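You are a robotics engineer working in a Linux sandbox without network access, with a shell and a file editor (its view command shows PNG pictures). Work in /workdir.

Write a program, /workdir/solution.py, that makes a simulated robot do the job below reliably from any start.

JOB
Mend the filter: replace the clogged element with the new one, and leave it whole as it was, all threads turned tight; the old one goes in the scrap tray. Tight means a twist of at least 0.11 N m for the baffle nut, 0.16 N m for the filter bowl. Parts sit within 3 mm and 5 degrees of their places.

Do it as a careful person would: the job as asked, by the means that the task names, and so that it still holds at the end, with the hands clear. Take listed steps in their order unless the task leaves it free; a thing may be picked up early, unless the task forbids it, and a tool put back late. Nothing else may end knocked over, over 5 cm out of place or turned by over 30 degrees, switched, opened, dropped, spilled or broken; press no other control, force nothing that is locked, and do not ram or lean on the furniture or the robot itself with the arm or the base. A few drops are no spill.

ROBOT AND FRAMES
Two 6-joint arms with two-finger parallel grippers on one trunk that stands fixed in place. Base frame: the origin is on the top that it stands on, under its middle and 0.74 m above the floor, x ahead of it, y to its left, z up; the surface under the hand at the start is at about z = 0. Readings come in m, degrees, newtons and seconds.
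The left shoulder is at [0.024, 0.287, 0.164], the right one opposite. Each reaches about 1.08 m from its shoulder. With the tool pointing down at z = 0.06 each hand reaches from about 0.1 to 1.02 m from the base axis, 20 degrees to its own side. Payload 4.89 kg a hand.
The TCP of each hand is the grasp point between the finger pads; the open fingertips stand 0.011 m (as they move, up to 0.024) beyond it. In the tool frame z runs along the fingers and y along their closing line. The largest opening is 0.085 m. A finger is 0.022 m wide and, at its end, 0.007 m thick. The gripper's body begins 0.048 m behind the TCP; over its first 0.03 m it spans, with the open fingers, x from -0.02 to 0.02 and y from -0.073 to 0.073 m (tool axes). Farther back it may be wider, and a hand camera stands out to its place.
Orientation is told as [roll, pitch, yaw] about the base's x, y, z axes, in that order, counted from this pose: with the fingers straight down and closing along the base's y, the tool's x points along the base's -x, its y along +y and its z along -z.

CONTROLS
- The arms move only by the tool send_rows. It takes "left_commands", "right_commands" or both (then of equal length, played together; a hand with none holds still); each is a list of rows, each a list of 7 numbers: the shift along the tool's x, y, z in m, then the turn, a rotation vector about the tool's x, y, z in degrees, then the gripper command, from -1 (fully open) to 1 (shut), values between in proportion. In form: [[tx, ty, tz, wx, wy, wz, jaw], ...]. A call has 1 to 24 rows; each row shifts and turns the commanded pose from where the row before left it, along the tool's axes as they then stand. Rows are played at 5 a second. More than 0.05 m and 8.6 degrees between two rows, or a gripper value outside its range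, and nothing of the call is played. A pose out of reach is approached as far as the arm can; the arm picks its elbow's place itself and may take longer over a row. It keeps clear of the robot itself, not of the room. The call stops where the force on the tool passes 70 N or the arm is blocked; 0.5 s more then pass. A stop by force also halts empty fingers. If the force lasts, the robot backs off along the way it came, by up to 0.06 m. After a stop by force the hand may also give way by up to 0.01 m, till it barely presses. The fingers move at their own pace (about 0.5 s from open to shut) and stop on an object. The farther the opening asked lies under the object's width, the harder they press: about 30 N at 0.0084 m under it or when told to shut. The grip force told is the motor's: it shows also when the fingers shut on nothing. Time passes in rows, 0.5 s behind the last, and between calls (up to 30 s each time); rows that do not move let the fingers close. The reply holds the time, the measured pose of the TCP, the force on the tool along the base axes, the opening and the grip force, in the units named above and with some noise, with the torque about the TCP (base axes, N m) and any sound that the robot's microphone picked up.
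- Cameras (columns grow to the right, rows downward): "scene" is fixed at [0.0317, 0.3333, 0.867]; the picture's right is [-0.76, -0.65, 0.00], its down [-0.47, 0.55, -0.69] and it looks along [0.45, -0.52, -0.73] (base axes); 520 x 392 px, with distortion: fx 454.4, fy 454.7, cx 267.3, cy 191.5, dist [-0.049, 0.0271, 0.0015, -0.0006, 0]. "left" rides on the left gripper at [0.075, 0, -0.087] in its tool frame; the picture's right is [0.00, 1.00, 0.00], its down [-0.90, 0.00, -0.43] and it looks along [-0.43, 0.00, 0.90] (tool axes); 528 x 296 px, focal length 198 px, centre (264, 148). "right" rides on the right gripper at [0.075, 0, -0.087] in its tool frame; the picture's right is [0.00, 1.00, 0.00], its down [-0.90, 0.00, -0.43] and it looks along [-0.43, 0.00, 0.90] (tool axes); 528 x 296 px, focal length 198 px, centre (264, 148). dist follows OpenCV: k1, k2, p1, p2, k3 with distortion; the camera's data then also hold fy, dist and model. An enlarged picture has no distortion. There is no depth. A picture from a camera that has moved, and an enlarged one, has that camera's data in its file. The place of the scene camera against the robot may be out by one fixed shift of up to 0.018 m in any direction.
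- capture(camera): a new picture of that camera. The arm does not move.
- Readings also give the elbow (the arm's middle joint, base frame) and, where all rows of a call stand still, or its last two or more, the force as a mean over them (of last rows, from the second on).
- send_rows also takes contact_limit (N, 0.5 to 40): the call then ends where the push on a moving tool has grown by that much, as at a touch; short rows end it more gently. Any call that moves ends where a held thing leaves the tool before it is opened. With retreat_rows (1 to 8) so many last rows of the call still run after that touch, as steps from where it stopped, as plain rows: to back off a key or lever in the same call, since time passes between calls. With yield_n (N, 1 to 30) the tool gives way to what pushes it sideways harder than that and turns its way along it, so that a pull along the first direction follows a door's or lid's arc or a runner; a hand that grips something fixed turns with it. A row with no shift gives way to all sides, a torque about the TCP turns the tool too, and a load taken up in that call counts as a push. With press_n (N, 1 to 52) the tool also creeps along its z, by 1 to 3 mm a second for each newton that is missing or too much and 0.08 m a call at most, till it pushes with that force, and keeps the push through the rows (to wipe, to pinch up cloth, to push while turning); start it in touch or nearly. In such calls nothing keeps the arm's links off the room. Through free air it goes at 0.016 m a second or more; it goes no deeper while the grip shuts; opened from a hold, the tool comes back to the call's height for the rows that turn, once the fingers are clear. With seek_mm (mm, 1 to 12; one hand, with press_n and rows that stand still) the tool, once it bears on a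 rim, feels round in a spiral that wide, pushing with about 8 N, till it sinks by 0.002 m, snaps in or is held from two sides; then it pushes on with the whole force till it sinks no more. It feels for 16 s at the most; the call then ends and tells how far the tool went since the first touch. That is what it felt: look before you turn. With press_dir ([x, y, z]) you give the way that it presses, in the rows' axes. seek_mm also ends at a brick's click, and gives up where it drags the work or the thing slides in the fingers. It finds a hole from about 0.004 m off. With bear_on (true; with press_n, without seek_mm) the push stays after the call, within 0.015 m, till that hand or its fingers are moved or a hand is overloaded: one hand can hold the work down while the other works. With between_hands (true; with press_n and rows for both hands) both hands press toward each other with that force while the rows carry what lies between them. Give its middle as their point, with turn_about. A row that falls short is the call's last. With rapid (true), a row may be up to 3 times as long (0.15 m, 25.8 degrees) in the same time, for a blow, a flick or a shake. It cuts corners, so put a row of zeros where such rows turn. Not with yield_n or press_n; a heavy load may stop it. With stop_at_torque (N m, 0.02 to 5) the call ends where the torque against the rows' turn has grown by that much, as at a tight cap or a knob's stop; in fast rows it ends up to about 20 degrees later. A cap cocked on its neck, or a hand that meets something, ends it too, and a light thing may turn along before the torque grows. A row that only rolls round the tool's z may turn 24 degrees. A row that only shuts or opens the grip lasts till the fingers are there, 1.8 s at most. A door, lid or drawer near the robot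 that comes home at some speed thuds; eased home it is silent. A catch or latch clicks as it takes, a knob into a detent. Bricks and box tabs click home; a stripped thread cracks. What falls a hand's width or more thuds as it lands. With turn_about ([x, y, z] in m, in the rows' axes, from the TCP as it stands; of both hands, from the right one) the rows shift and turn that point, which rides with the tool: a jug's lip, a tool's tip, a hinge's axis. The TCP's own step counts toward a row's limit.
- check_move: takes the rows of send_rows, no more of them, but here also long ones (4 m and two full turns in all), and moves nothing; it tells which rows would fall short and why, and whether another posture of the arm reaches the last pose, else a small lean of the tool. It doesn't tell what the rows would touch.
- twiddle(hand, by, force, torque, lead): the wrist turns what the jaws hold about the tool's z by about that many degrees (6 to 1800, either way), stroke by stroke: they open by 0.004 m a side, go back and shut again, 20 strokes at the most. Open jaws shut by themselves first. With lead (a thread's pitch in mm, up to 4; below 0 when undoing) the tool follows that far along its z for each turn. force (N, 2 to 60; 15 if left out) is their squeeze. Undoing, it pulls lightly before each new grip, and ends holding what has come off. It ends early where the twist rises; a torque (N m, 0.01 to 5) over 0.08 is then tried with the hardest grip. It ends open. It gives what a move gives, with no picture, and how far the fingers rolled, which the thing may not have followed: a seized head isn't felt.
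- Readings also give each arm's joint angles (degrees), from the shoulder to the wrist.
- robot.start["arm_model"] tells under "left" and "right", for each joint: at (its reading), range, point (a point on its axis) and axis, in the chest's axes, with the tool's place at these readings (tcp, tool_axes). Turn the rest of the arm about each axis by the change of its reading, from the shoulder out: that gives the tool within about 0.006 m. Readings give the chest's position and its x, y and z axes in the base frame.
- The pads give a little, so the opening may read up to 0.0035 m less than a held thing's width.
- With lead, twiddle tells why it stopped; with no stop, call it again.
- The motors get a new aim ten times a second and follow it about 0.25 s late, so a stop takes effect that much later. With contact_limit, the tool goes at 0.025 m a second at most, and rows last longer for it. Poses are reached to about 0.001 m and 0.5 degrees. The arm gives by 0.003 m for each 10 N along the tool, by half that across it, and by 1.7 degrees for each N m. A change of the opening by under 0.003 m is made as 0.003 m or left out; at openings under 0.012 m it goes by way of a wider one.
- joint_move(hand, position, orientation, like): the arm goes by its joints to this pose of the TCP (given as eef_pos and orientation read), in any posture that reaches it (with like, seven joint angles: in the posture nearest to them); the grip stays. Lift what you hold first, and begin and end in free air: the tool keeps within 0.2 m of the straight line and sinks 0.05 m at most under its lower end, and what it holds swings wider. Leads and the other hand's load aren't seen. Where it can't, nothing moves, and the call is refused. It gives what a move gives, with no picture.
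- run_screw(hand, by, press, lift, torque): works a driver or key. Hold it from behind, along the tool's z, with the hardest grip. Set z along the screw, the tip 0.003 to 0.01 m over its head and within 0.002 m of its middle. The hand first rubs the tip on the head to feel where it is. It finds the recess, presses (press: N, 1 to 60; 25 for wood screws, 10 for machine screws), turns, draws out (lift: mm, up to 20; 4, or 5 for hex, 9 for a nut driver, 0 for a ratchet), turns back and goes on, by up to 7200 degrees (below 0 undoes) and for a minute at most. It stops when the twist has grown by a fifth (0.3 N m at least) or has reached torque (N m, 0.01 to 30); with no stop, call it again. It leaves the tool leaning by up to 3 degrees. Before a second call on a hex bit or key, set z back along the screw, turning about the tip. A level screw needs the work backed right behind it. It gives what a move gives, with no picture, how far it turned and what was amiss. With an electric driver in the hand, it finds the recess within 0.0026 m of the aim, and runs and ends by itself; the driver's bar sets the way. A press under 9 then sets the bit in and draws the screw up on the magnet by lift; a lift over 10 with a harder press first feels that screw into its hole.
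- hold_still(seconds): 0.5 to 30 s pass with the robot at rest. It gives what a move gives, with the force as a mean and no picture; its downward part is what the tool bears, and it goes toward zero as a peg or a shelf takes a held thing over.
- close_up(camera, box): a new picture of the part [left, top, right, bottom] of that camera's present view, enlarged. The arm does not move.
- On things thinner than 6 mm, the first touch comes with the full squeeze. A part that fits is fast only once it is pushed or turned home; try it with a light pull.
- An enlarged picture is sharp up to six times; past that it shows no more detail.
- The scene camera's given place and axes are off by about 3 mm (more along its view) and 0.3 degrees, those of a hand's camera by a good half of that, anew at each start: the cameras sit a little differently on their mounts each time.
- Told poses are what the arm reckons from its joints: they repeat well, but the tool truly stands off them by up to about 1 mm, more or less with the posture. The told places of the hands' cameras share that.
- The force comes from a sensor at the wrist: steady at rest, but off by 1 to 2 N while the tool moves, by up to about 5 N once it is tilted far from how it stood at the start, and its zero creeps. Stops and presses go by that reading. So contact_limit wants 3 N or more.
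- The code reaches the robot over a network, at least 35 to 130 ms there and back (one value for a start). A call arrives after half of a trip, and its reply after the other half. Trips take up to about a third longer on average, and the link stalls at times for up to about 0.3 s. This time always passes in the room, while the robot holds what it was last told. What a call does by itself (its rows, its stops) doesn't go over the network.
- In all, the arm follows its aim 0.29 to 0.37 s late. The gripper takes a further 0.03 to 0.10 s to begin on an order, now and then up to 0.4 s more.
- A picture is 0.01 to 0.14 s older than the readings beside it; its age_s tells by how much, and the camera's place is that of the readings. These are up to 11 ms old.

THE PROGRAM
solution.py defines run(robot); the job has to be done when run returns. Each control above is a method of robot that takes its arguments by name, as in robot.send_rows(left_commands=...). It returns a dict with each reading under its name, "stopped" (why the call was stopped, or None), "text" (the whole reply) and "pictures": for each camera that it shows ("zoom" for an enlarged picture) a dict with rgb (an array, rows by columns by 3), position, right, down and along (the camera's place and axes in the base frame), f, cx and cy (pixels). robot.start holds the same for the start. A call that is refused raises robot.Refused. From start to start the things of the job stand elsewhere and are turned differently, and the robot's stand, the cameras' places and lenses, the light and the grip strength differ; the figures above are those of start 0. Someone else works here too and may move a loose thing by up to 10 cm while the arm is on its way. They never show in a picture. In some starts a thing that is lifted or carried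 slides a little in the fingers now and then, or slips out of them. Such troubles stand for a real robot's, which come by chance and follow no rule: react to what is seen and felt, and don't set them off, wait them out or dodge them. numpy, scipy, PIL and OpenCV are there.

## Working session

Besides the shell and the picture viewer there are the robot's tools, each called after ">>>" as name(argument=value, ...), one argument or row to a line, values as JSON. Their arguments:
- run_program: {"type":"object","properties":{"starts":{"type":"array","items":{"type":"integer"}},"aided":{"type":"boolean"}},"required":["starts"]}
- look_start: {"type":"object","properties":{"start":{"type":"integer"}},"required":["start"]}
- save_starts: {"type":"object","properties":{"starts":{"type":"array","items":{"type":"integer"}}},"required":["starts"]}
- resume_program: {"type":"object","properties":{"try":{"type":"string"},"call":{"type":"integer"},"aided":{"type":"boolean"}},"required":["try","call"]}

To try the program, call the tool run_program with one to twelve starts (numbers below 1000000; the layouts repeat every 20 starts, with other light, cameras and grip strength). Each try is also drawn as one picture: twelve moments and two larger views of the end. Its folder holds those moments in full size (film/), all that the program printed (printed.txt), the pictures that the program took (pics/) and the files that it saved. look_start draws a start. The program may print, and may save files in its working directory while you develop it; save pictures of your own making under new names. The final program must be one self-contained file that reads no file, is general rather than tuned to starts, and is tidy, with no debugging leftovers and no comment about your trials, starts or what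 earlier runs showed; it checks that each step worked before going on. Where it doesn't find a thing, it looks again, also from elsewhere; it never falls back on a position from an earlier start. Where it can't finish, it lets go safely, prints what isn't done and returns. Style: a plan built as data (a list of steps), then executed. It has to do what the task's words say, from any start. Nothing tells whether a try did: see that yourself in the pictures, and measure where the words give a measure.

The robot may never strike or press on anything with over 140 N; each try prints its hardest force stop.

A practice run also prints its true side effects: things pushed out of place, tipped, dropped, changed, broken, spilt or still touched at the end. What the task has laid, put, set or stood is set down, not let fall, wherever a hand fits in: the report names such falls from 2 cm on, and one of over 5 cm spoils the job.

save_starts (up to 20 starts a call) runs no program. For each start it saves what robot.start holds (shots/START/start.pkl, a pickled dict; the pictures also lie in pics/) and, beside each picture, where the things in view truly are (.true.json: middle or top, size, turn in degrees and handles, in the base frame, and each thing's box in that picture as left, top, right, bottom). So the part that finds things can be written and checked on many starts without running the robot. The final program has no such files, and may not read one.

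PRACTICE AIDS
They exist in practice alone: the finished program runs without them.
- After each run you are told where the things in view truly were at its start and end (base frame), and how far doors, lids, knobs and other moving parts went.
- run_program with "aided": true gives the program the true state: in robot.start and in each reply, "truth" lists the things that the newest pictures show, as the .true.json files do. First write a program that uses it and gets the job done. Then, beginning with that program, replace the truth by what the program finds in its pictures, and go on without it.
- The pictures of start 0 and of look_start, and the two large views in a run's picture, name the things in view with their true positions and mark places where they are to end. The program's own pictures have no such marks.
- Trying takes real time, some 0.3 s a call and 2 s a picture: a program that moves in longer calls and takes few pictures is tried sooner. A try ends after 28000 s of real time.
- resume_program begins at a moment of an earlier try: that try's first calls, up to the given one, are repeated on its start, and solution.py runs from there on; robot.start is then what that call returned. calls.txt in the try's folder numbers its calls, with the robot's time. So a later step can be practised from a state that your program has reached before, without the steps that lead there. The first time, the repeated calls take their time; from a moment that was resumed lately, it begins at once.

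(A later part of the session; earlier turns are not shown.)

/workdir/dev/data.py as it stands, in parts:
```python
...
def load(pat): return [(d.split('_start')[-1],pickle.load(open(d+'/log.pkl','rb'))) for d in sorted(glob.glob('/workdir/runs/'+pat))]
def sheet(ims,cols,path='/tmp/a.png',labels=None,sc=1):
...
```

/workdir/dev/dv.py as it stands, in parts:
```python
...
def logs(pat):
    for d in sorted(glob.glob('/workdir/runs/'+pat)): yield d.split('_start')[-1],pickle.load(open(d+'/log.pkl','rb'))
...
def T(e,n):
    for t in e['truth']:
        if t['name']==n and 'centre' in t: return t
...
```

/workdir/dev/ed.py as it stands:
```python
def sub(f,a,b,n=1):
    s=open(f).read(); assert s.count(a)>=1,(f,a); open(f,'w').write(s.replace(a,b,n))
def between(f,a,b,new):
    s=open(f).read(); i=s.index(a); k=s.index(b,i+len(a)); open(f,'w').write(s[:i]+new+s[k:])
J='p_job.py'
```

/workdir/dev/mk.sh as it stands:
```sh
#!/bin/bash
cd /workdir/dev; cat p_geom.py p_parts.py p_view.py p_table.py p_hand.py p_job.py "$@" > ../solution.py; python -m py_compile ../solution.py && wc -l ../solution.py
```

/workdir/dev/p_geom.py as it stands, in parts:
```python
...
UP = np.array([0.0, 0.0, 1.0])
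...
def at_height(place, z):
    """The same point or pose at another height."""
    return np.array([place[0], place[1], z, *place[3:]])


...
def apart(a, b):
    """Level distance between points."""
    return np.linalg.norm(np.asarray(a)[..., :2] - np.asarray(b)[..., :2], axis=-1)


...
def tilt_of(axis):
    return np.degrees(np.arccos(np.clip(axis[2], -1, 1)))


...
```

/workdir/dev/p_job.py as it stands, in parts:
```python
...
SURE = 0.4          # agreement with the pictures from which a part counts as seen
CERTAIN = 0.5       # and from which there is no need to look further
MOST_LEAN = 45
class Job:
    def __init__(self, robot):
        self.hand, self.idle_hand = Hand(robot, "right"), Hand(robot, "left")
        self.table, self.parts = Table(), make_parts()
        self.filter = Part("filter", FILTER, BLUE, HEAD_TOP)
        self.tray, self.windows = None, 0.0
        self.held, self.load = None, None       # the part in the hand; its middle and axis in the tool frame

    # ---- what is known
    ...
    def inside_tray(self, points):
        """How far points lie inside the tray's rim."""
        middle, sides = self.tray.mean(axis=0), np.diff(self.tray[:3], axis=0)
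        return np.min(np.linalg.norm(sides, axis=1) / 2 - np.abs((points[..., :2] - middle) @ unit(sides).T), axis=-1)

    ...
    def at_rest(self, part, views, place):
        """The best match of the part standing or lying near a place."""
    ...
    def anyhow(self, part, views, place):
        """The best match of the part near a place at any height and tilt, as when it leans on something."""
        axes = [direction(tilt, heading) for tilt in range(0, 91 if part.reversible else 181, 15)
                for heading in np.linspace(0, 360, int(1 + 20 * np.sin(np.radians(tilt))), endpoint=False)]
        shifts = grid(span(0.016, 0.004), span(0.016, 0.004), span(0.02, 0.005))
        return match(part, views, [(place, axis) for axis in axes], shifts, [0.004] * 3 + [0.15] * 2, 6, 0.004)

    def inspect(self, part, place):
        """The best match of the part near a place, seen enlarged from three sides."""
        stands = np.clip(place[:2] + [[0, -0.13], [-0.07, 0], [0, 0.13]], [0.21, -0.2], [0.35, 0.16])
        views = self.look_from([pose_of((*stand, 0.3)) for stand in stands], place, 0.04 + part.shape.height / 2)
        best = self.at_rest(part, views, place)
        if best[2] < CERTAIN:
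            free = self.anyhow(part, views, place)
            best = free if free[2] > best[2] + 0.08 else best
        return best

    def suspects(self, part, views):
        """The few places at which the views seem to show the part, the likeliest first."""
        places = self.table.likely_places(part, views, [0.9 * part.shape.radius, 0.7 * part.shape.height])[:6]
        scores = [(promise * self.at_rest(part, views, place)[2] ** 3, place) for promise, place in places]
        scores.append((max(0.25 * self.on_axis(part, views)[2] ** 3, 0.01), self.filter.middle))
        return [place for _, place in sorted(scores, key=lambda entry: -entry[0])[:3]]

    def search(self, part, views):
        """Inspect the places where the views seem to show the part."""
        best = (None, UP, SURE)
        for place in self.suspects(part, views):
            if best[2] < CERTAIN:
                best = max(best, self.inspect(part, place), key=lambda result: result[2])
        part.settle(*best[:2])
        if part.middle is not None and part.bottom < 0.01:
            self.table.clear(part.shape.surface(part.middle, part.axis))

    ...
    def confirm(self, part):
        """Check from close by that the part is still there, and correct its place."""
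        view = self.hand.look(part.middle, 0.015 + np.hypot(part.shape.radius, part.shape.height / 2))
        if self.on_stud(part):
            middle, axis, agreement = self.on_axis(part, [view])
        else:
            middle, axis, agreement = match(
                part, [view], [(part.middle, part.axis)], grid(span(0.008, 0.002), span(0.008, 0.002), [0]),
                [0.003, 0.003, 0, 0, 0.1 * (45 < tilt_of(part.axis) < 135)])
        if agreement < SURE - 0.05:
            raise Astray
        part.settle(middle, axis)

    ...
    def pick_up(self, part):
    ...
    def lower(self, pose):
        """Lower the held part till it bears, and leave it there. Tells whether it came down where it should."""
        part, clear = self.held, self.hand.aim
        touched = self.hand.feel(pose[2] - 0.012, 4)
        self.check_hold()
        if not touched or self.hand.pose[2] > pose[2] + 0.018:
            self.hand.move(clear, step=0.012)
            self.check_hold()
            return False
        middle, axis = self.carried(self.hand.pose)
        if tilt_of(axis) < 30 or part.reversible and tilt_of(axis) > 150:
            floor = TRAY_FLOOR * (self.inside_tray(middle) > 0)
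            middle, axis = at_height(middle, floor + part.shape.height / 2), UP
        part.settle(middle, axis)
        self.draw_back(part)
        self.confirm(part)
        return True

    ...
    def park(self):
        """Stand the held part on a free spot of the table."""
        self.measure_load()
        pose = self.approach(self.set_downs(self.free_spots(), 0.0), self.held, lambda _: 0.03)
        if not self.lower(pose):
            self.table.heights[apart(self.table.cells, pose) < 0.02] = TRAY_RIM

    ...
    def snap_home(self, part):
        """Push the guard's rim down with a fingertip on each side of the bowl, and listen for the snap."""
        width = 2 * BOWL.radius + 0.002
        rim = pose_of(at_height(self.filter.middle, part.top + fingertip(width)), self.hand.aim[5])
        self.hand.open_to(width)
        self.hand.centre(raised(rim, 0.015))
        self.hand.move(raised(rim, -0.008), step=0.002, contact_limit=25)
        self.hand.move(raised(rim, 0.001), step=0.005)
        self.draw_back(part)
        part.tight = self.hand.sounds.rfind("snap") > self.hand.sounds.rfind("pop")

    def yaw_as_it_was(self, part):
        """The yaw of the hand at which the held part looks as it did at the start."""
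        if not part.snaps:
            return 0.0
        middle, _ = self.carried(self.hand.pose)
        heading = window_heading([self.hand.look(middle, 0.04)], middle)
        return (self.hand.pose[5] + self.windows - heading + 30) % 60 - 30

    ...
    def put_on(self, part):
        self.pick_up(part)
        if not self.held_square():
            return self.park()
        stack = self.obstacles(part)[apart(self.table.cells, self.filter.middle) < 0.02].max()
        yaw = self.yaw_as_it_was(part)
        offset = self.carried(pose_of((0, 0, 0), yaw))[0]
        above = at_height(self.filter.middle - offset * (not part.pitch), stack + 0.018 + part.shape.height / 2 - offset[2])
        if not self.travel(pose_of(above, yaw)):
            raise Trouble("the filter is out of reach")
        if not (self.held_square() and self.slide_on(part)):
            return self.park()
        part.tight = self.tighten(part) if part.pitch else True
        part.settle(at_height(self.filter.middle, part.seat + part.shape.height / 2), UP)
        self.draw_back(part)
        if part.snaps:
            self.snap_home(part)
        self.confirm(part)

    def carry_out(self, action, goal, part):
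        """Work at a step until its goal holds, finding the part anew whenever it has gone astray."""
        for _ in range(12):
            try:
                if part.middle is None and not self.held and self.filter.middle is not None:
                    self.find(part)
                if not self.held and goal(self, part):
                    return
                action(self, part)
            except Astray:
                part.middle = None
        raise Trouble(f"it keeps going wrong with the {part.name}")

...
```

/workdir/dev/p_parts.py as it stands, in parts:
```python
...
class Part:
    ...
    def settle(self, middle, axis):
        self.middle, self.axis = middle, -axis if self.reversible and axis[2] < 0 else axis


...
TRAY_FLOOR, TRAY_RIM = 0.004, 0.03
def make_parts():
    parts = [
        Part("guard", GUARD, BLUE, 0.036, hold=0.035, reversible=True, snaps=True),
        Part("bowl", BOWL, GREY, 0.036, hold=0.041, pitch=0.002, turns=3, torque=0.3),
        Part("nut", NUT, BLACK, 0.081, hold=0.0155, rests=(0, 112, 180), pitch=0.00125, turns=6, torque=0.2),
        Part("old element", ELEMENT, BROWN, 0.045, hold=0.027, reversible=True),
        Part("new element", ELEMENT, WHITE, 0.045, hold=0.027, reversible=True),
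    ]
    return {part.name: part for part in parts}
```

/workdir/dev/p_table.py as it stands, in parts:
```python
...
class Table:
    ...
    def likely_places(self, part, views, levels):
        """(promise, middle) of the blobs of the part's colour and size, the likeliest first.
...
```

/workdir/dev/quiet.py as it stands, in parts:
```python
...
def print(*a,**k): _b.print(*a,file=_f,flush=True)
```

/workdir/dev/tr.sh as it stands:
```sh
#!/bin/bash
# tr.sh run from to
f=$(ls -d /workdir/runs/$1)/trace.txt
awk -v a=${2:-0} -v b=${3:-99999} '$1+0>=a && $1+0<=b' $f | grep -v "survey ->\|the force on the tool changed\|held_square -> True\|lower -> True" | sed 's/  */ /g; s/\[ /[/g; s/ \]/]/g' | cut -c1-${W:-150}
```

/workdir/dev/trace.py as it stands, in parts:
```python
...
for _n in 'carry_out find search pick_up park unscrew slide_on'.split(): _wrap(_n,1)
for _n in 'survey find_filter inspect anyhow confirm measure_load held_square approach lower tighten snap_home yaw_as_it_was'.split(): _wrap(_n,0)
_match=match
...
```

```bash
cd /workdir/dev; cat dv.py cases.py t2.py t4.py; ls ../runs | tail -30 | tr '\n' ' '
```

```text
import pickle,glob,sys,time
for _f in ('p_geom.py','p_parts.py','p_view.py','p_table.py'): exec(open('/workdir/dev/'+_f).read())
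np.set_printoptions(legacy="1.25", suppress=True, linewidth=200, precision=4)
from data import sheet
def logs(pat):
    for d in sorted(glob.glob('/workdir/runs/'+pat)): yield d.split('_start')[-1],pickle.load(open(d+'/log.pkl','rb'))
def M0():
    c,n=np.cos(np.radians(25.5)),np.sin(np.radians(25.5))
    return Camera(np.array([0.075,0,-0.087]),np.array([[0,1,0],[-c,0,-n],[-n,0,c]]).T)
def V(e,cam,key='zoom'):
    return View(e[key] if key in e else e['pic'],cam,np.r_[e['p'],e['a']],e['opening'])
def hue(cam,views):
    pts=grid(np.arange(0.12,0.35,0.005),np.arange(-0.25,0.25,0.005),[0.0]).reshape(-1,3)
    cam.table_hue=np.median(np.vstack([sample(v.tones,v.project(pts[v.shows(pts)])) for v in views]),axis=0)[:2]
def T(e,n):
    for t in e['truth']:
        if t['name']==n and 'centre' in t: return t
def over(view,items,sc=2):
    im=cv2.resize(view.rgb.astype(np.uint8),None,fx=sc,fy=sc,interpolation=cv2.INTER_CUBIC)
    for part,m,a in items:
        P,M=view.edge_points(part,m,a)
        for u,v in view.project(P): cv2.circle(im,(int(round(u*sc-.5)),int(round(v*sc-.5))),1,(0,255,0),-1)
    return im
NM={'filter bowl':'bowl','baffle nut':'nut','new element':'new element','clogged element':'old element','bowl guard':'guard'}
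PT=make_parts(); FL=Part('filter',FILTER,BLUE,0.036)
def calib(log):
    cam=M0(); vs=[V(e,cam) for e in log[:5]]; hue(cam,vs)
    cv=[V(e_,cam) for e_ in log[5:9]]; K=np.array(T(log[5],'bowl guard')['centre'])
    m=at_height(K,0.0805)
    for reach in (0.006,0.002): m,a,q=fit(FL,m,UP,cv,[.003,.003,0,0,0],reach=reach,camera=cam)
    return cam,m
def ticks(r,s): return np.arange(-r,r+1e-9,s)
def CAM(e):
    c=Camera(e['cam'][0],e['cam'][1]); c.table_hue=e['cam'][2]; return c
def surveys(log):
    """groups of survey entries"""
    out=[];cur=[]
    for e in log:
        if e['tag']=='survey' and (not cur or e['t']-cur[-1]['t']<15 and len(cur)<7): cur.append(e)
        else:
            if cur: out.append(cur)
            cur=[e] if e['tag']=='survey' else []
    return out+([cur] if cur else [])
def lastcam(log): return CAM(log[-1])
def TT(es,n):
    for e in es:
        if T(e,n): return T(e,n)
from dv import *
class RB:  # fake robot
    pass
exec(open('p_hand.py').read()); exec(open('p_job.py').read())
def mkjob(cam,F):
    j=Job.__new__(Job); j.table,j.parts=Table(),make_parts(); j.filter=Part('filter',FILTER,BLUE,HEAD_TOP); j.filter.middle=F; j.tray=None; j.held=None; j.load=None
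    j.hand=RB(); j.hand.camera=cam; return j
def axis_of(t):
    return UP if t['tilt']<5 else None
def cases(pat,most=3):
    for s,log in logs(pat):
        cam=lastcam(log); j=mkjob(cam,log[-1]['F'])
        G=surveys(log); seen=set()
        for g in G:
            vs=[V(e,cam) for e in g]
            names=[n for n in NM if TT(g,n) and apart(TT(g,n)['centre'],j.filter.middle)>0.01]
            key=tuple((n,tuple(np.round(TT(g,n)['centre'],2)),round(g[0]['a'][2]/45)) for n in names)
            if key in seen or len(seen)>=most: continue
            seen.add(key)
            for v in vs: j.table.learn(v)
            if j.tray is None: j.tray=j.table.find_tray(vs)
            for n in names: yield s,round(g[0]['t']),j,vs,j.parts[NM[n]],TT(g,n)
from cases import *
for s,t,j,vs,part,tr in cases(sys.argv[1],2):
    if part.name not in("nut","new element"): continue
    t0=time.time(); c=np.array(tr['centre'])
    _,S=j.suspects(part,vs)
    print(s,t,part.name[:5],*[f"{'*' if apart(p,c)<0.024 else ''}{q:.3f}"+('' if apart(p,c)<0.024 else str((p-j.filter.middle)[:2].round(2))) for q,p in S[:3]],f'{time.time()-t0:.0f}s',flush=True)
from cases import *
ims=[];lab=[]
for s,log in logs('026_start7[59]'):
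    cam=lastcam(log); j=mkjob(cam,log[-1]['F']); p=j.parts['new element']
    es=[e for e in log if e['tag']=='inspect']
    for k in range(0,len(es)-2,3):
        g=es[k:k+3]; vs=[V(e,cam) for e in g]; place=g[0]['args'][0]
        if g[0]['step']=='take_off' or g[0]['t']>1300: continue
        r=j.at_rest(p,vs,place); f=j.anyhow(p,vs,place)
        print(s,round(g[0]['t']),place,r[0],round(r[2],2),f[0],round(f[2],2))
        b=r if r[2]+0.08>f[2] else f
        if len(ims)<15 and round(g[0]['t']) not in range(750,900): ims+=[over(v,[(p,b[0],b[1])],1) for v in vs]; lab+=[f'{s} {b[2]:.2f}']*3
sheet(ims,3,labels=lab,sc=0.8)
018_start52 019_start54 020_start54 021_start54 022_start54 023_start54 024_start54 025_start60 025_start61 025_start62 025_start63 025_start64 025_start65 025_start66 025_start67 025_start68 025_start69 026_start70 026_start71 026_start72 026_start73 026_start74 026_start75 026_start76 026_start77 026_start78 026_start79 026_start82 026_start85 027_start79 
```

```bash
cd /workdir; ls shots | wc -l; ls shots/0 shots/0/pics 2>/dev/null | head -20; python - <<'E'
import json,glob
for s in range(20):
    f=glob.glob(f'/workdir/shots/{s}/**/*scene.true.json',recursive=True)
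    if not f: continue
    t=json.load(open(f[0]))
    t=t if isinstance(t,list) else t.get('things',t)
    if s==0: print([x['name'] for x in t])
    d={x['name']:x for x in t}
    def c(n):
        x=d.get(n); 
        if not x: return '   --   '
        p=x.get('centre') or x.get('top') or x.get('middle'); return f'({p[0]:.2f},{p[1]:+.2f})'
    print(s,'F',c('bowl guard'),'new',c('new element'),'tray',c('scrap tray'),[ (n[:9],c(n)) for n in d if n not in('bowl guard','new element','scrap tray','filter bowl','baffle nut','clogged element') and ('centre' in d[n])][:5])
E
```

```text
20
shots/0:
pics
start.pkl

shots/0/pics:
000_left.json
000_left.png
000_left.true.json
000_right.json
000_right.png
000_right.true.json
000_scene.json
000_scene.png
000_scene.true.json
['new element', 'filter bowl', 'bowl guard', 'scrap tray', 'filter leaflet', 'scrap tray', 'pallet leaflet', 'pallet plate']
0 F (0.35,-0.10) new (0.29,-0.06) tray (0.34,+0.10) [('filter le', '(0.59,-0.07)'), ('pallet le', '(0.63,-0.55)'), ('pallet pl', '(0.32,-0.35)')]
1 F (0.35,-0.10) new (0.26,-0.12) tray (0.31,+0.12) [('filter le', '(0.54,-0.07)'), ('pallet le', '(0.63,-0.55)'), ('pallet pl', '(0.32,-0.35)')]
2 F (0.35,+0.00) new (0.34,-0.08) tray (0.28,+0.17) [('filter le', '(0.61,+0.01)'), ('pallet le', '(0.63,-0.45)'), ('pallet pl', '(0.32,-0.25)')]
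3 F (0.35,+0.05) new (0.37,-0.03) tray (0.31,+0.21) [('filter le', '(0.58,+0.13)'), ('pallet le', '(0.63,-0.40)'), ('pallet pl', '(0.32,-0.20)')]
4 F (0.30,-0.05) new (0.36,-0.12) tray (0.29,+0.16) [('filter le', '(0.52,-0.02)'), ('pallet le', '(0.58,-0.50)'), ('pallet pl', '(0.27,-0.30)')]
5 F (0.35,-0.05) new (0.31,-0.12) tray (0.20,+0.03) [('filter le', '(0.54,+0.02)'), ('pallet le', '(0.63,-0.50)'), ('pallet pl', '(0.32,-0.30)')]
6 F (0.35,+0.05) new (0.20,-0.04) tray (0.23,+0.12) [('filter le', '(0.54,+0.14)'), ('pallet le', '(0.63,-0.40)'), ('pallet pl', '(0.32,-0.20)')]
7 F (0.30,-0.05) new (0.24,-0.18) tray (0.26,+0.16) [('pallet le', '(0.58,-0.50)'), ('filter le', '(0.50,-0.06)'), ('pallet pl', '(0.27,-0.30)')]
8 F (0.30,-0.05) new (0.32,+0.01) tray (0.14,+0.05) [('filter le', '(0.52,-0.01)'), ('pallet le', '(0.58,-0.50)'), ('pallet pl', '(0.27,-0.30)')]
9 F (0.35,-0.05) new (0.30,-0.12) tray (0.26,+0.10) [('filter le', '(0.56,+0.07)'), ('pallet le', '(0.63,-0.50)'), ('pallet pl', '(0.32,-0.30)')]
10 F (0.30,-0.05) new (0.28,-0.13) tray    --    [('filter le', '(0.49,-0.02)'), ('pallet le', '(0.58,-0.50)'), ('pallet pl', '(0.27,-0.30)')]
11 F (0.35,+0.00) new (0.24,-0.07) tray (0.38,+0.19) [('filter le', '(0.58,+0.05)'), ('pallet le', '(0.63,-0.45)'), ('pallet pl', '(0.32,-0.25)')]
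12 F (0.35,+0.00) new (0.23,-0.09) tray (0.26,+0.17) [('filter le', '(0.58,+0.10)'), ('pallet le', '(0.63,-0.45)'), ('pallet pl', '(0.32,-0.25)')]
13 F (0.30,-0.05) new (0.28,-0.14) tray (0.27,+0.10) [('filter le', '(0.50,+0.08)'), ('pallet le', '(0.58,-0.50)'), ('pallet pl', '(0.27,-0.30)')]
14 F (0.30,+0.00) new (0.23,-0.14) tray    --    [('pallet le', '(0.58,-0.45)'), ('filter le', '(0.53,+0.11)')]
15 F (0.35,-0.15) new (0.39,-0.23) tray (0.18,-0.11) [('pallet le', '(0.63,-0.60)'), ('filter le', '(0.63,-0.07)'), ('pallet pl', '(0.32,-0.40)'), ('pallet fo', '(0.25,-0.56)')]
16 F (0.30,-0.10) new (0.20,-0.09) tray (0.20,+0.09) [('pallet le', '(0.58,-0.55)'), ('filter le', '(0.55,+0.02)'), ('pallet pl', '(0.27,-0.35)')]
17 F (0.25,-0.10) new (0.22,-0.19) tray (0.10,-0.17) [('pallet le', '(0.53,-0.55)'), ('filter le', '(0.47,-0.09)')]
18 F (0.30,-0.05) new (0.22,-0.15) tray (0.31,+0.10) [('pallet le', '(0.58,-0.50)'), ('filter le', '(0.53,-0.04)'), ('pallet pl', '(0.27,-0.30)')]
19 F (0.35,+0.00) new (0.21,+0.02) tray (0.31,+0.18) [('filter le', '(0.55,+0.03)'), ('pallet le', '(0.63,-0.45)'), ('pallet pl', '(0.32,-0.25)')]
```

```bash
cd /workdir/dev; grep -h "inspect ->\|anyhow ->" ../runs/026_*/trace.txt | sed 's/  */ /g' | cut -c1-170 | head -50
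```

```text
 82.0 inspect -> ([ 0.28 -0.1293 0.0182] [ 0. -0. 1.] 0.630) err [ 0. -0.3 0.2] tilt 0/0
 74.6 inspect -> ([ 0.2377 -0.0706 0.0183] [0. 0. 1.] 0.615) err [-0.3 0.4 0.3] tilt 0/0
 76.7 inspect -> ([ 0.2339 -0.0913 0.0185] [ 0. -0. 1.] 0.548) err [-1.1 0.7 0.5] tilt 0/0
 76.8 inspect -> ([ 0.2782 -0.1376 0.0175] [-0. -0. 1.] 0.500) err [ 1.2 -0.6 -0.5] tilt 0/0
 77.0 inspect -> ([ 0.2348 -0.1394 0.0185] [ 0. -0. 1.] 0.618) err [-0.2 0.6 0.5] tilt 0/0
 78.1 anyhow -> ([ 0.3318 -0.5178 0.0253] [ 0.0045 -0.7777 0.6286] 0.642) err [ -59.2 -291.8 7.3] tilt 51/0
 78.1 inspect -> ([ 0.3318 -0.5178 0.0253] [ 0.0045 -0.7777 0.6286] 0.642) err [ -59.2 -291.8 7.3] tilt 51/0
 599.2 anyhow -> ([ 0.3323 -0.5186 0.0244] [ 0.0045 -0.7763 0.6303] 0.637) err [ -58.7 -292.6 6.4] tilt 51/0
 599.2 inspect -> ([ 0.3323 -0.5186 0.0244] [ 0.0045 -0.7763 0.6303] 0.637) err [ -58.7 -292.6 6.4] tilt 51/0
 663.7 inspect -> ([ 0.3904 -0.2271 0.0189] [ 0. -0. 1.] 0.544) err [-0.6 -1.1 0.9] tilt 0/0
 78.0 inspect -> ([ 0.1943 -0.0904 0.0187] [ 0. -0. 1.] 0.618) err [-0.7 -0.4 0.7] tilt 0/0
 80.2 inspect -> ([ 0.217 -0.1918 0.0163] [ 0. -0. 1.] 0.557) err [ 1. 0.2 -1.7] tilt 0/0
 77.8 inspect -> ([ 0.2188 -0.1507 0.0184] [ 0. -0. 1.] 0.632) err [0.8 0.3 0.4] tilt 0/0
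 77.2 inspect -> ([0.2117 0.0209 0.0185] [0. 0. 1.] 0.509) err [-0.3 -0.1 0.5] tilt 0/0
 146.4 inspect -> ([ 0.2011 -0.0104 0.0284] [-0.4443 0.8959 0.0002] 0.569) err [ 0.1 -0.4 -0.6] tilt 90/90
 684.1 anyhow -> ([0.2059 0.0415 0.018 ] [0.0051 0.0001 1. ] 0.485) err [-0.1 -0.5 0. ] tilt 0/0
 684.1 inspect -> ([0.2059 0.0415 0.0181] [0. 0. 1.] 0.484) err [-0.1 -0.5 0.1] tilt 0/0
 693.8 anyhow -> ([ 0.5451 -0.5956 0.0149] [0.8319 0.003 0.5549] 0.590) err [ 339.1 -637.6 -3.1] tilt 56/0
 693.8 inspect -> ([ 0.5451 -0.5956 0.0149] [0.8319 0.003 0.5549] 0.590) err [ 339.1 -637.6 -3.1] tilt 56/0
 762.5 anyhow -> ([0.2059 0.0414 0.0183] [0.004 0.0012 1. ] 0.475) err [-0.1 -0.6 0.3] tilt 0/0
 762.5 inspect -> ([0.2059 0.0414 0.0184] [0. 0. 1.] 0.475) err [-0.1 -0.6 0.4] tilt 0/0
 772.6 anyhow -> ([ 0.5478 -0.6164 0.0113] [0.8318 0.0006 0.5551] 0.613) err [ 341.8 -658.4 -6.7] tilt 56/0
 772.6 inspect -> ([ 0.5478 -0.6164 0.0113] [0.8318 0.0006 0.5551] 0.613) err [ 341.8 -658.4 -6.7] tilt 56/0
 841.1 inspect -> ([0.2059 0.0416 0.0181] [ 0. -0. 1.] 0.512) err [-0.1 -0.4 0.1] tilt 0/0
1337.8 inspect -> ([ 0.1208 -0.0466 0.0295] [0. 0. 1.] 0.827) err [-0.2 -0.6 0.5] tilt 0/0
 79.1 anyhow -> ([ 0.3364 -0.0806 0.0178] [0.0085 0.0006 1. ] 0.487) err [-0.6 -0.6 -0.2] tilt 0/0
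 79.1 inspect -> ([ 0.3364 -0.0806 0.0178] [0. 0. 1.] 0.474) err [-0.6 -0.6 -0.2] tilt 0/0
 89.4 anyhow -> ([ 0.3887 -0.6071 -0.0026] [ 0.0021 -0.7134 0.7007] 0.410) err [ 51.7 -527.1 -20.6] tilt 46/0
 89.4 inspect -> ([ 0.3887 -0.6071 -0.0026] [ 0.0021 -0.7134 0.7007] 0.410) err [ 51.7 -527.1 -20.6] tilt 46/0
 100.8 anyhow -> ([0.3252 0.0343 0.0072] [ 0.9597 -0.0328 0.2791] 0.289) err [-11.8 114.3 -10.8] tilt 74/0
 100.8 inspect -> ([0.3219 0.0279 0.0199] [ 0.9952 -0.0118 0.0973] 0.283) err [-15.1 107.9 1.9] tilt 84/0
 81.4 inspect -> ([ 0.3094 -0.1168 0.0186] [0. 0. 1.] 0.517) err [-0.6 -0.8 0.6] tilt 0/0
 860.9 inspect -> ([0.3446 0.2169 0.0443] [-0. 0. 1.] 0.869) err [-0.4 -0.1 -0.7] tilt 0/0
```

```bash
cd /workdir/dev; cat data.py | head -40; ls ../runs/027_start79 ../runs/027_start79/pics | head -40; W=130 ./tr.sh 026_start79 1100 1500 | head -60
```

```text
import pickle,glob,numpy as np,cv2
def load(pat): return [(d.split('_start')[-1],pickle.load(open(d+'/log.pkl','rb'))) for d in sorted(glob.glob('/workdir/runs/'+pat))]
def sheet(ims,cols,path='/tmp/a.png',labels=None,sc=1):
    ims=[cv2.resize(np.ascontiguousarray(i),None,fx=sc,fy=sc,interpolation=cv2.INTER_AREA if sc<1 else cv2.INTER_CUBIC) for i in ims]
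    h=max(i.shape[0] for i in ims); w=max(i.shape[1] for i in ims)
    W=np.zeros((h*((len(ims)+cols-1)//cols),w*cols,3),np.uint8)
    for k,i in enumerate(ims):
        if i.ndim==2: i=np.dstack([i]*3)
        W[k//cols*h:k//cols*h+i.shape[0],k%cols*w:k%cols*w+i.shape[1]]=i
        if labels: cv2.putText(W,str(labels[k]),(k%cols*w+3,k//cols*h+13),0,0.45,(255,255,0),1)
    cv2.imwrite(path,W[...,::-1])
../runs/027_start79:
a.png
b.png
c.png
calls.txt
d.png
film
film.png
pics
printed.txt
solution.py

../runs/027_start79/pics:
192_zoom.json
192_zoom.png
194_left.json
194_left.png
195_right.json
195_right.png
202_zoom.json
202_zoom.png
203_right.json
203_right.png
209_zoom.json
209_zoom.png
210_right.json
210_right.png
218_zoom.json
218_zoom.png
219_right.json
219_right.png
232_zoom.json
232_zoom.png
233_right.json
233_right.png
1112.6 twiddle 790.0 252.0 the twist at the wrist rose to the torque asked for [0.3474, 0.0, 0.1099] [-0.9, 0.2, 50.2] 0.0352
1112.6 tighten -> True 
1115.9 confirm -> [0.348 -0.0006 0.0884] err [-0. -0.6 0.4] tilt 0/0 q 0.69
1115.9 carry_out put_on fitted bowl
1115.9 pick_up bowl
1124.3 approach -> [0.3153 -0.1144 0.054 0. 0. -60.] 
1125.3 confirm -> [0.3152 -0.1144 0.0445] err [-0.8 -0.4 -0.5] tilt 0/0 q 0.90
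1126.5 confirm -> [0.3152 -0.1145 0.0445] err [-0.8 -0.5 -0.5] tilt 0/0 q 0.89
1144.1 measure_load -> True [-0.6 -0. 8.9] [-0.01 0. -1.] err [-0.1 -0.5 -0.7] tilt 0/0 q 0.82
1144.1 yaw_as_it_was -> 0.000 
1152.8 measure_load -> True [-0.6 -0. 8.9] [-0. 0. -1.] err [-0.4 -0.4 -0.2] tilt 0/0 q 0.83
1152.8 slide_on bowl
1163.6 measure_load -> True [-0.6 -0.1 9.] [-0. 0. -1.] err [-0.1 -0.7 -0.5] tilt 0/0 q 0.76
1163.6 slide_on -> True 
1229.1 twiddle 1620.0 1010.0 None [0.3477, -0.0005, 0.0913] [0.3, -0.8, -110.1] 0.0728
1261.2 twiddle 610.0 61.0 the twist at the wrist rose to the torque asked for [0.3476, -0.0003, 0.092] [-0.2, -0.2, -17.5] 0.072
1261.2 tighten -> True 
1265.0 confirm -> [0.3479 -0.0006 0.0808] err [-0.1 -0.6 -0.2] tilt 0/0 q 0.83
1265.0 carry_out put_on fitted guard
1265.0 pick_up guard
1271.5 approach -> [0.2346 -0.0652 0.048 0. 0. 0.] 
1272.6 confirm -> [0.2346 -0.0651 0.029] err [-0.4 -0.1 -0.] tilt 0/180 q 0.86
1274.7 confirm -> [0.2347 -0.0651 0.029] err [-0.3 -0.1 -0.] tilt 0/180 q 0.85
1284.0 measure_load -> True [0.4 -0.1 19.7] [-0. -0. -1.] err [0.3 -0.6 0.1] tilt 0/180 q 0.80
1285.2 yaw_as_it_was -> 26.921 
1291.4 STOP send_rows stopped in row 6 (right hand): the held thing left the tool; the commanded pose is now the [0.3279, -0.011, 
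1291.4 SOUND heard: thud
1291.4 find guard
1325.7 search guard <7>
1337.8 inspect -> ([0.1208 -0.0466 0.0295] [0. 0. 1.] 0.827) err [-0.2 -0.6 0.5] tilt 0/0
1337.8 search -> [0.1208 -0.0466 0.0295] err [-0.2 -0.6 0.5] tilt 0/0 q 0.15
1337.8 pick_up guard
1344.1 approach -> [0.1208 -0.0466 0.0485 0. 0. 30.] 
1345.1 confirm -> [0.1211 -0.0463 0.0295] err [0.1 -0.3 0.5] tilt 0/0 q 0.67
1350.0 confirm -> [0.1211 -0.046 0.0295] err [0.1 0. 0.5] tilt 0/0 q 0.68
1362.4 measure_load -> True [0.6 -0.1 19.3] [-0. 0. -1.] err [-0.1 -0.1 0.] tilt 0/0 q 0.67
1363.6 yaw_as_it_was -> -20.436 
1373.5 measure_load -> True [0.5 -0.1 19.4] [-0. 0. -1.] err [-0.5 0.1 0.4] tilt 0/0 q 0.73
1373.5 slide_on guard
1387.0 slide_on -> True 
1396.2 SOUND heard: snap
1400.2 snap_home -> tight True
1401.3 confirm -> [0.3478 -0.0007 0.065] err [-0.2 -0.7 0.] tilt 0/0 q 0.70
1404.1 END cpu 67 pics 118
```

```bash
cd /workdir/dev; cat > /tmp/x.py <<'E'
from dv import *
for s,log in logs('026_start79'):
    es=[e for e in log if 1270<e['t']<1365 and e['tag'] in('confirm','measure_load','?')]
    print([(round(e['t']),e['tag']) for e in es])
    es=[e for e in es if e['tag']!='confirm' or round(e['t']) in (1275,1350)]
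    sheet([e['zoom']['rgb'] for e in es],3,labels=[f"{e['t']:.0f} {T(e,'bowl guard')['tilt']}" for e in es],sc=1.2)
E
PYTHONPATH=. python /tmp/x.py
```

```text
Traceback (most recent call last):
  File "/tmp/x.py", line 1, in <module>
    from dv import *
  File "/workdir/dev/dv.py", line 2, in <module>
    for _f in ('p_geom.py','p_parts.py','p_view.py','p_table.py'): exec(open('/workdir/dev/'+_f).read())
                                                                   ~~~~^^^^^^^^^^^^^^^^^^^^^^^^^^^^^^^^^
  File "<string>", line 4, in <module>
ModuleNotFoundError: No module named 'cv2'
```

View /tmp/a.png

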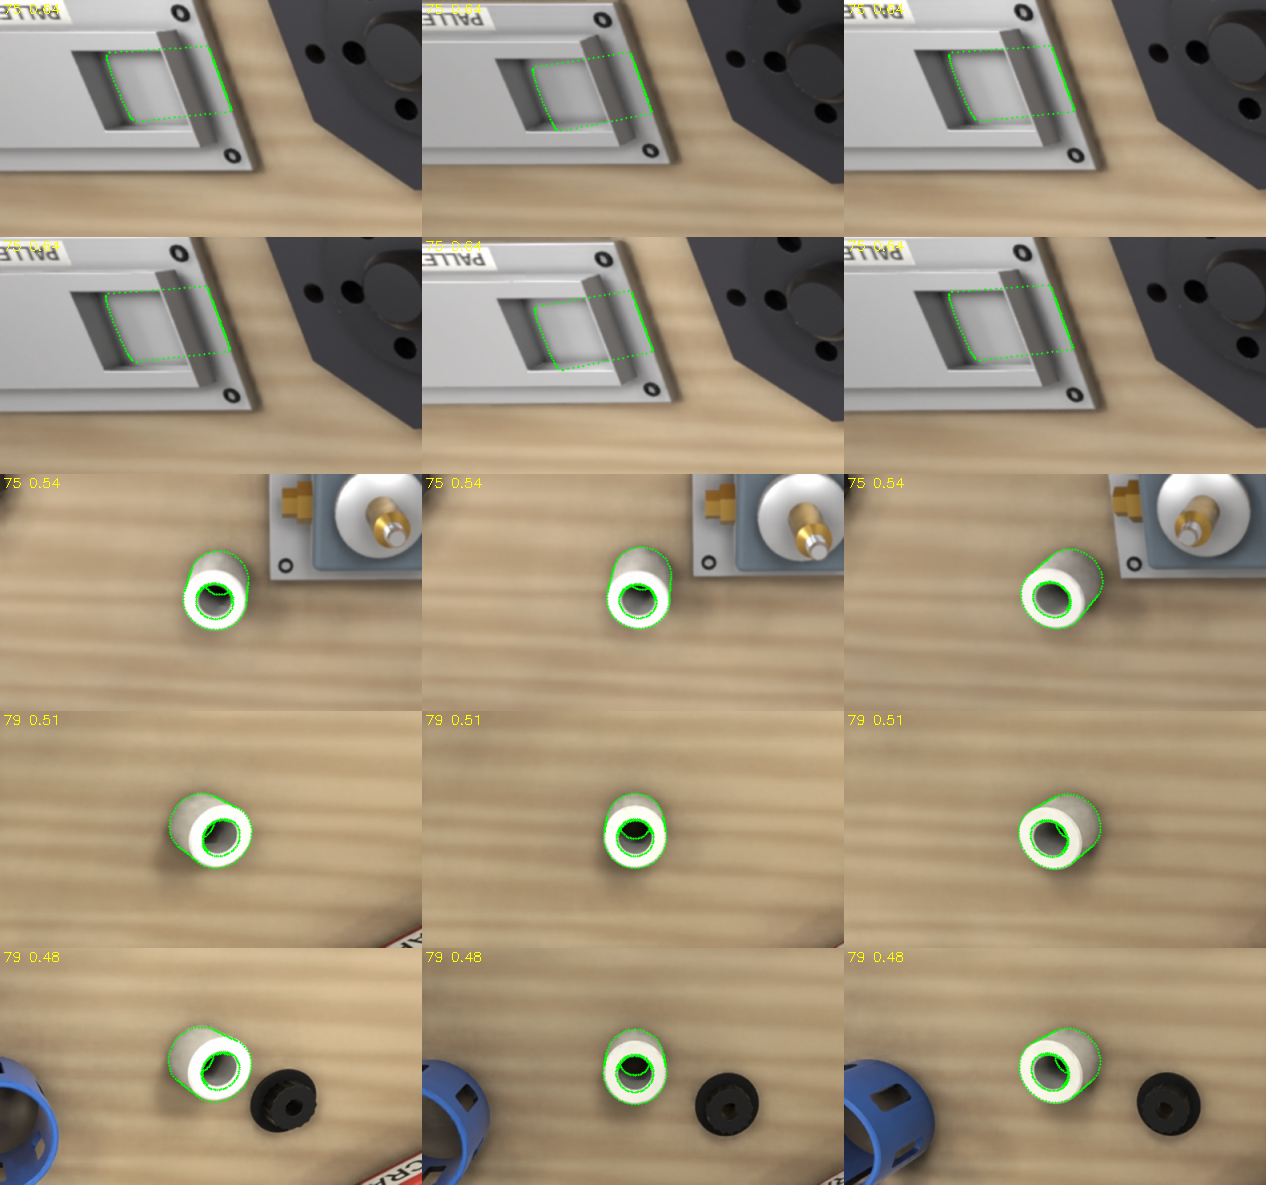

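```bash
cd /workdir/dev; cp /tmp/x.py x.py; python x.py
```

```text
[(1273, 'confirm'), (1275, 'confirm'), (1284, 'measure_load'), (1285, '?'), (1345, 'confirm'), (1350, 'confirm'), (1362, 'measure_load'), (1364, '?')]
```

View /tmp/a.png

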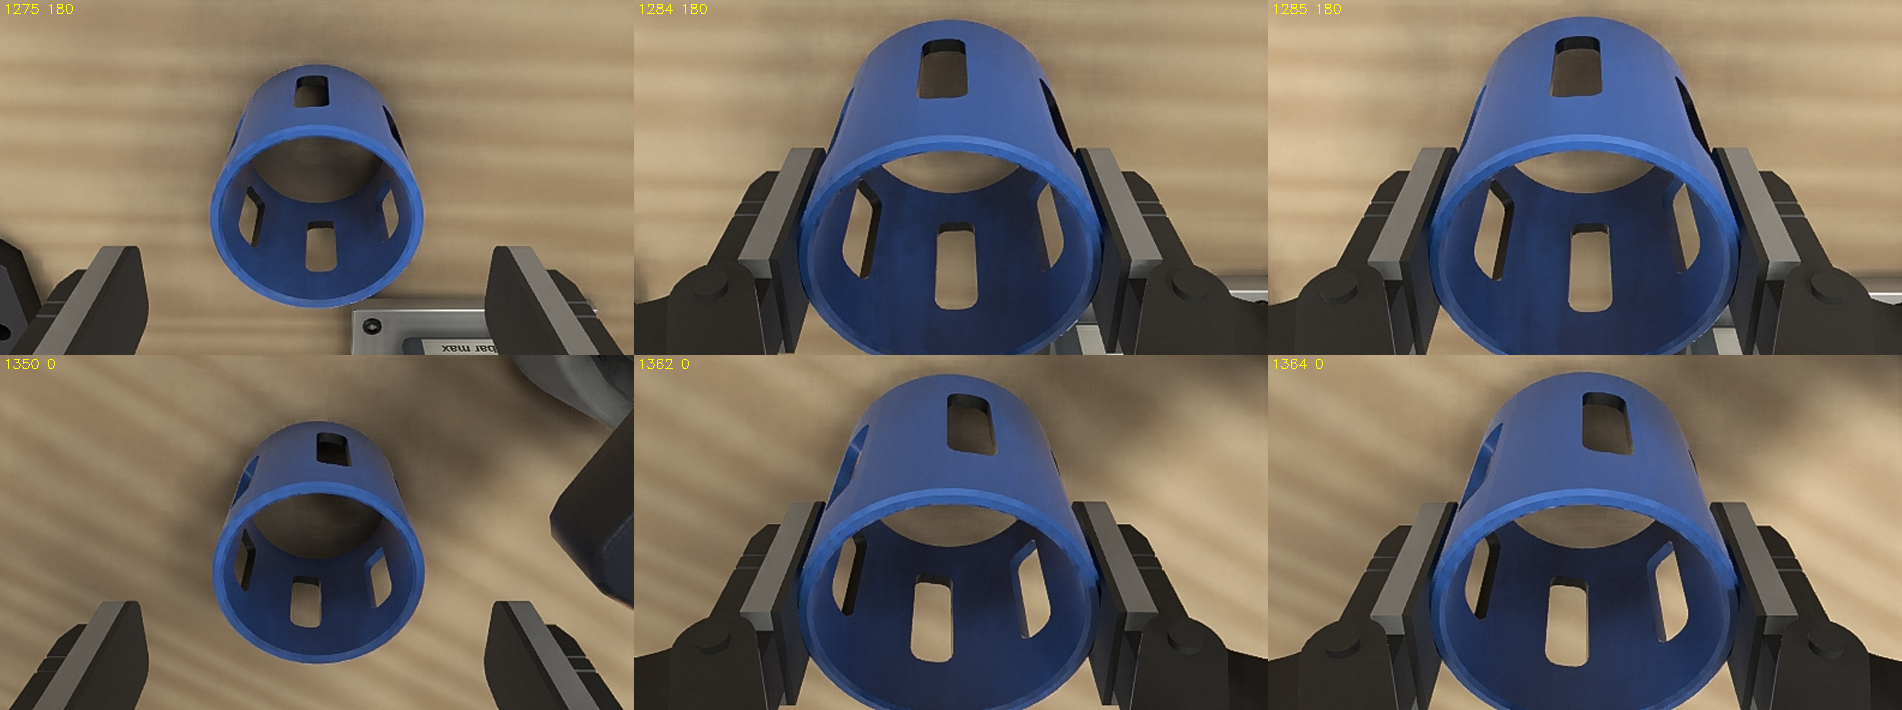

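```bash
cd /workdir/dev; cat > x.py <<'E'
from ed import *
sub('p_parts.py','hold=0.035, reversible=True, snaps=True','hold=0.035, snaps=True')
sub(J,'CERTAIN = 0.5       #','CERTAIN = 0.45      #')
sub(J,'''        self.tray, self.windows = None, 0.0
''','''        self.tray, self.windows = None, 0.0
        self.false_leads = []                   # places where a part seemed to be and, from close by, wasn't
''')
between(J,'        best = self.at_rest(part, views, place)\n','    def suspects','''        best = self.at_rest(part, views, place)
        if best[2] < CERTAIN + 0.1:
            middle, axis, agreement = self.anyhow(part, views, place)
            best = max(best, (middle, axis, agreement - 0.08), key=lambda result: result[2])
        return best

    def plausible(self, place):
        """A weight for a place: parts seldom stray far from the filter, or lie where they were sought in vain."""
        misses = sum(apart(place, lead) < 0.02 for lead in self.false_leads)
        return 0.3 ** misses / (1 + (apart(place, self.filter.middle) / 0.25) ** 6)

''')
between(J,'        places = self.table.likely_places(part, views, [0.9','        scores.append(','''        places = self.table.likely_places(part, views, [0.9 * part.shape.radius, 0.7 * part.shape.height])
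        places = sorted([(promise * self.plausible(place), place) for promise, place in places], key=lambda e: -e[0])
        scores = [(promise * self.at_rest(part, views, place)[2] ** 3, place) for promise, place in places[:6]]
''')
sub(J,'''        part.settle(*best[:2])
        if part.middle is not None and''','''        middle, axis, _ = best
        part.settle(middle, -axis if part.snaps and axis @ part.axis < 0 else axis)
        if part.middle is not None and''')
sub(J,'''        if agreement < SURE - 0.05:
            raise Astray''','''        if agreement < SURE - 0.05:
            self.false_leads.append(part.middle)
            raise Astray''')
sub(J,'''        part.tight = self.hand.sounds.rfind("snap") > self.hand.sounds.rfind("pop")
''','''        part.tight = self.hand.sounds.rfind("snap") > self.hand.sounds.rfind("pop")
        return part.tight

    def take_back(self, part):
        """The guard's ends look alike. If it doesn't snap home it is upside down, and is set aside as such."""
        self.pick_up(part)
        self.load = (self.load[0], -self.load[1])
        self.park()
''')
sub(J,'''        if part.snaps:
            self.snap_home(part)
        self.confirm(part)
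''','''        if part.snaps and not any(self.snap_home(part) for _ in range(2)):
            return self.take_back(part)
        self.confirm(part)
''')
sub(J,'for _ in range(12):','for _ in range(24):')
sub(J,'''        if tilt_of(axis) < 30 or part.reversible and tilt_of(axis) > 150:
            floor = TRAY_FLOOR * (self.inside_tray(middle) > 0)
            middle, axis = at_height(middle, floor + part.shape.height / 2), UP
''','''        if abs(axis[2]) > 0.87:
            floor = TRAY_FLOOR * (self.inside_tray(middle) > 0)
            middle, axis = at_height(middle, floor + part.shape.height / 2), UP * np.sign(axis[2])
''')
E
python x.py; sed -i "s/'survey find_filter inspect/'take_back survey find_filter inspect/" trace.py; sed -i 's/j.tray=None; j.held=None/j.tray=None; j.false_leads=[]; j.held=None/' cases.py
cat > drops1.py <<'E'
SEED=1
def _drops(rng):
    keys=[('guard','take_off'),('bowl','take_off'),('nut','take_off'),('old element','scrap'),('new element','put_on'),('nut','put_on'),('bowl','put_on'),('guard','put_on')]
    return {keys[k]:float(rng.uniform(0.03,0.25)) for k in rng.choice(8,2,replace=False)}
E
./mk.sh trace.py drops1.py
```

```text
1263 ../solution.py
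```

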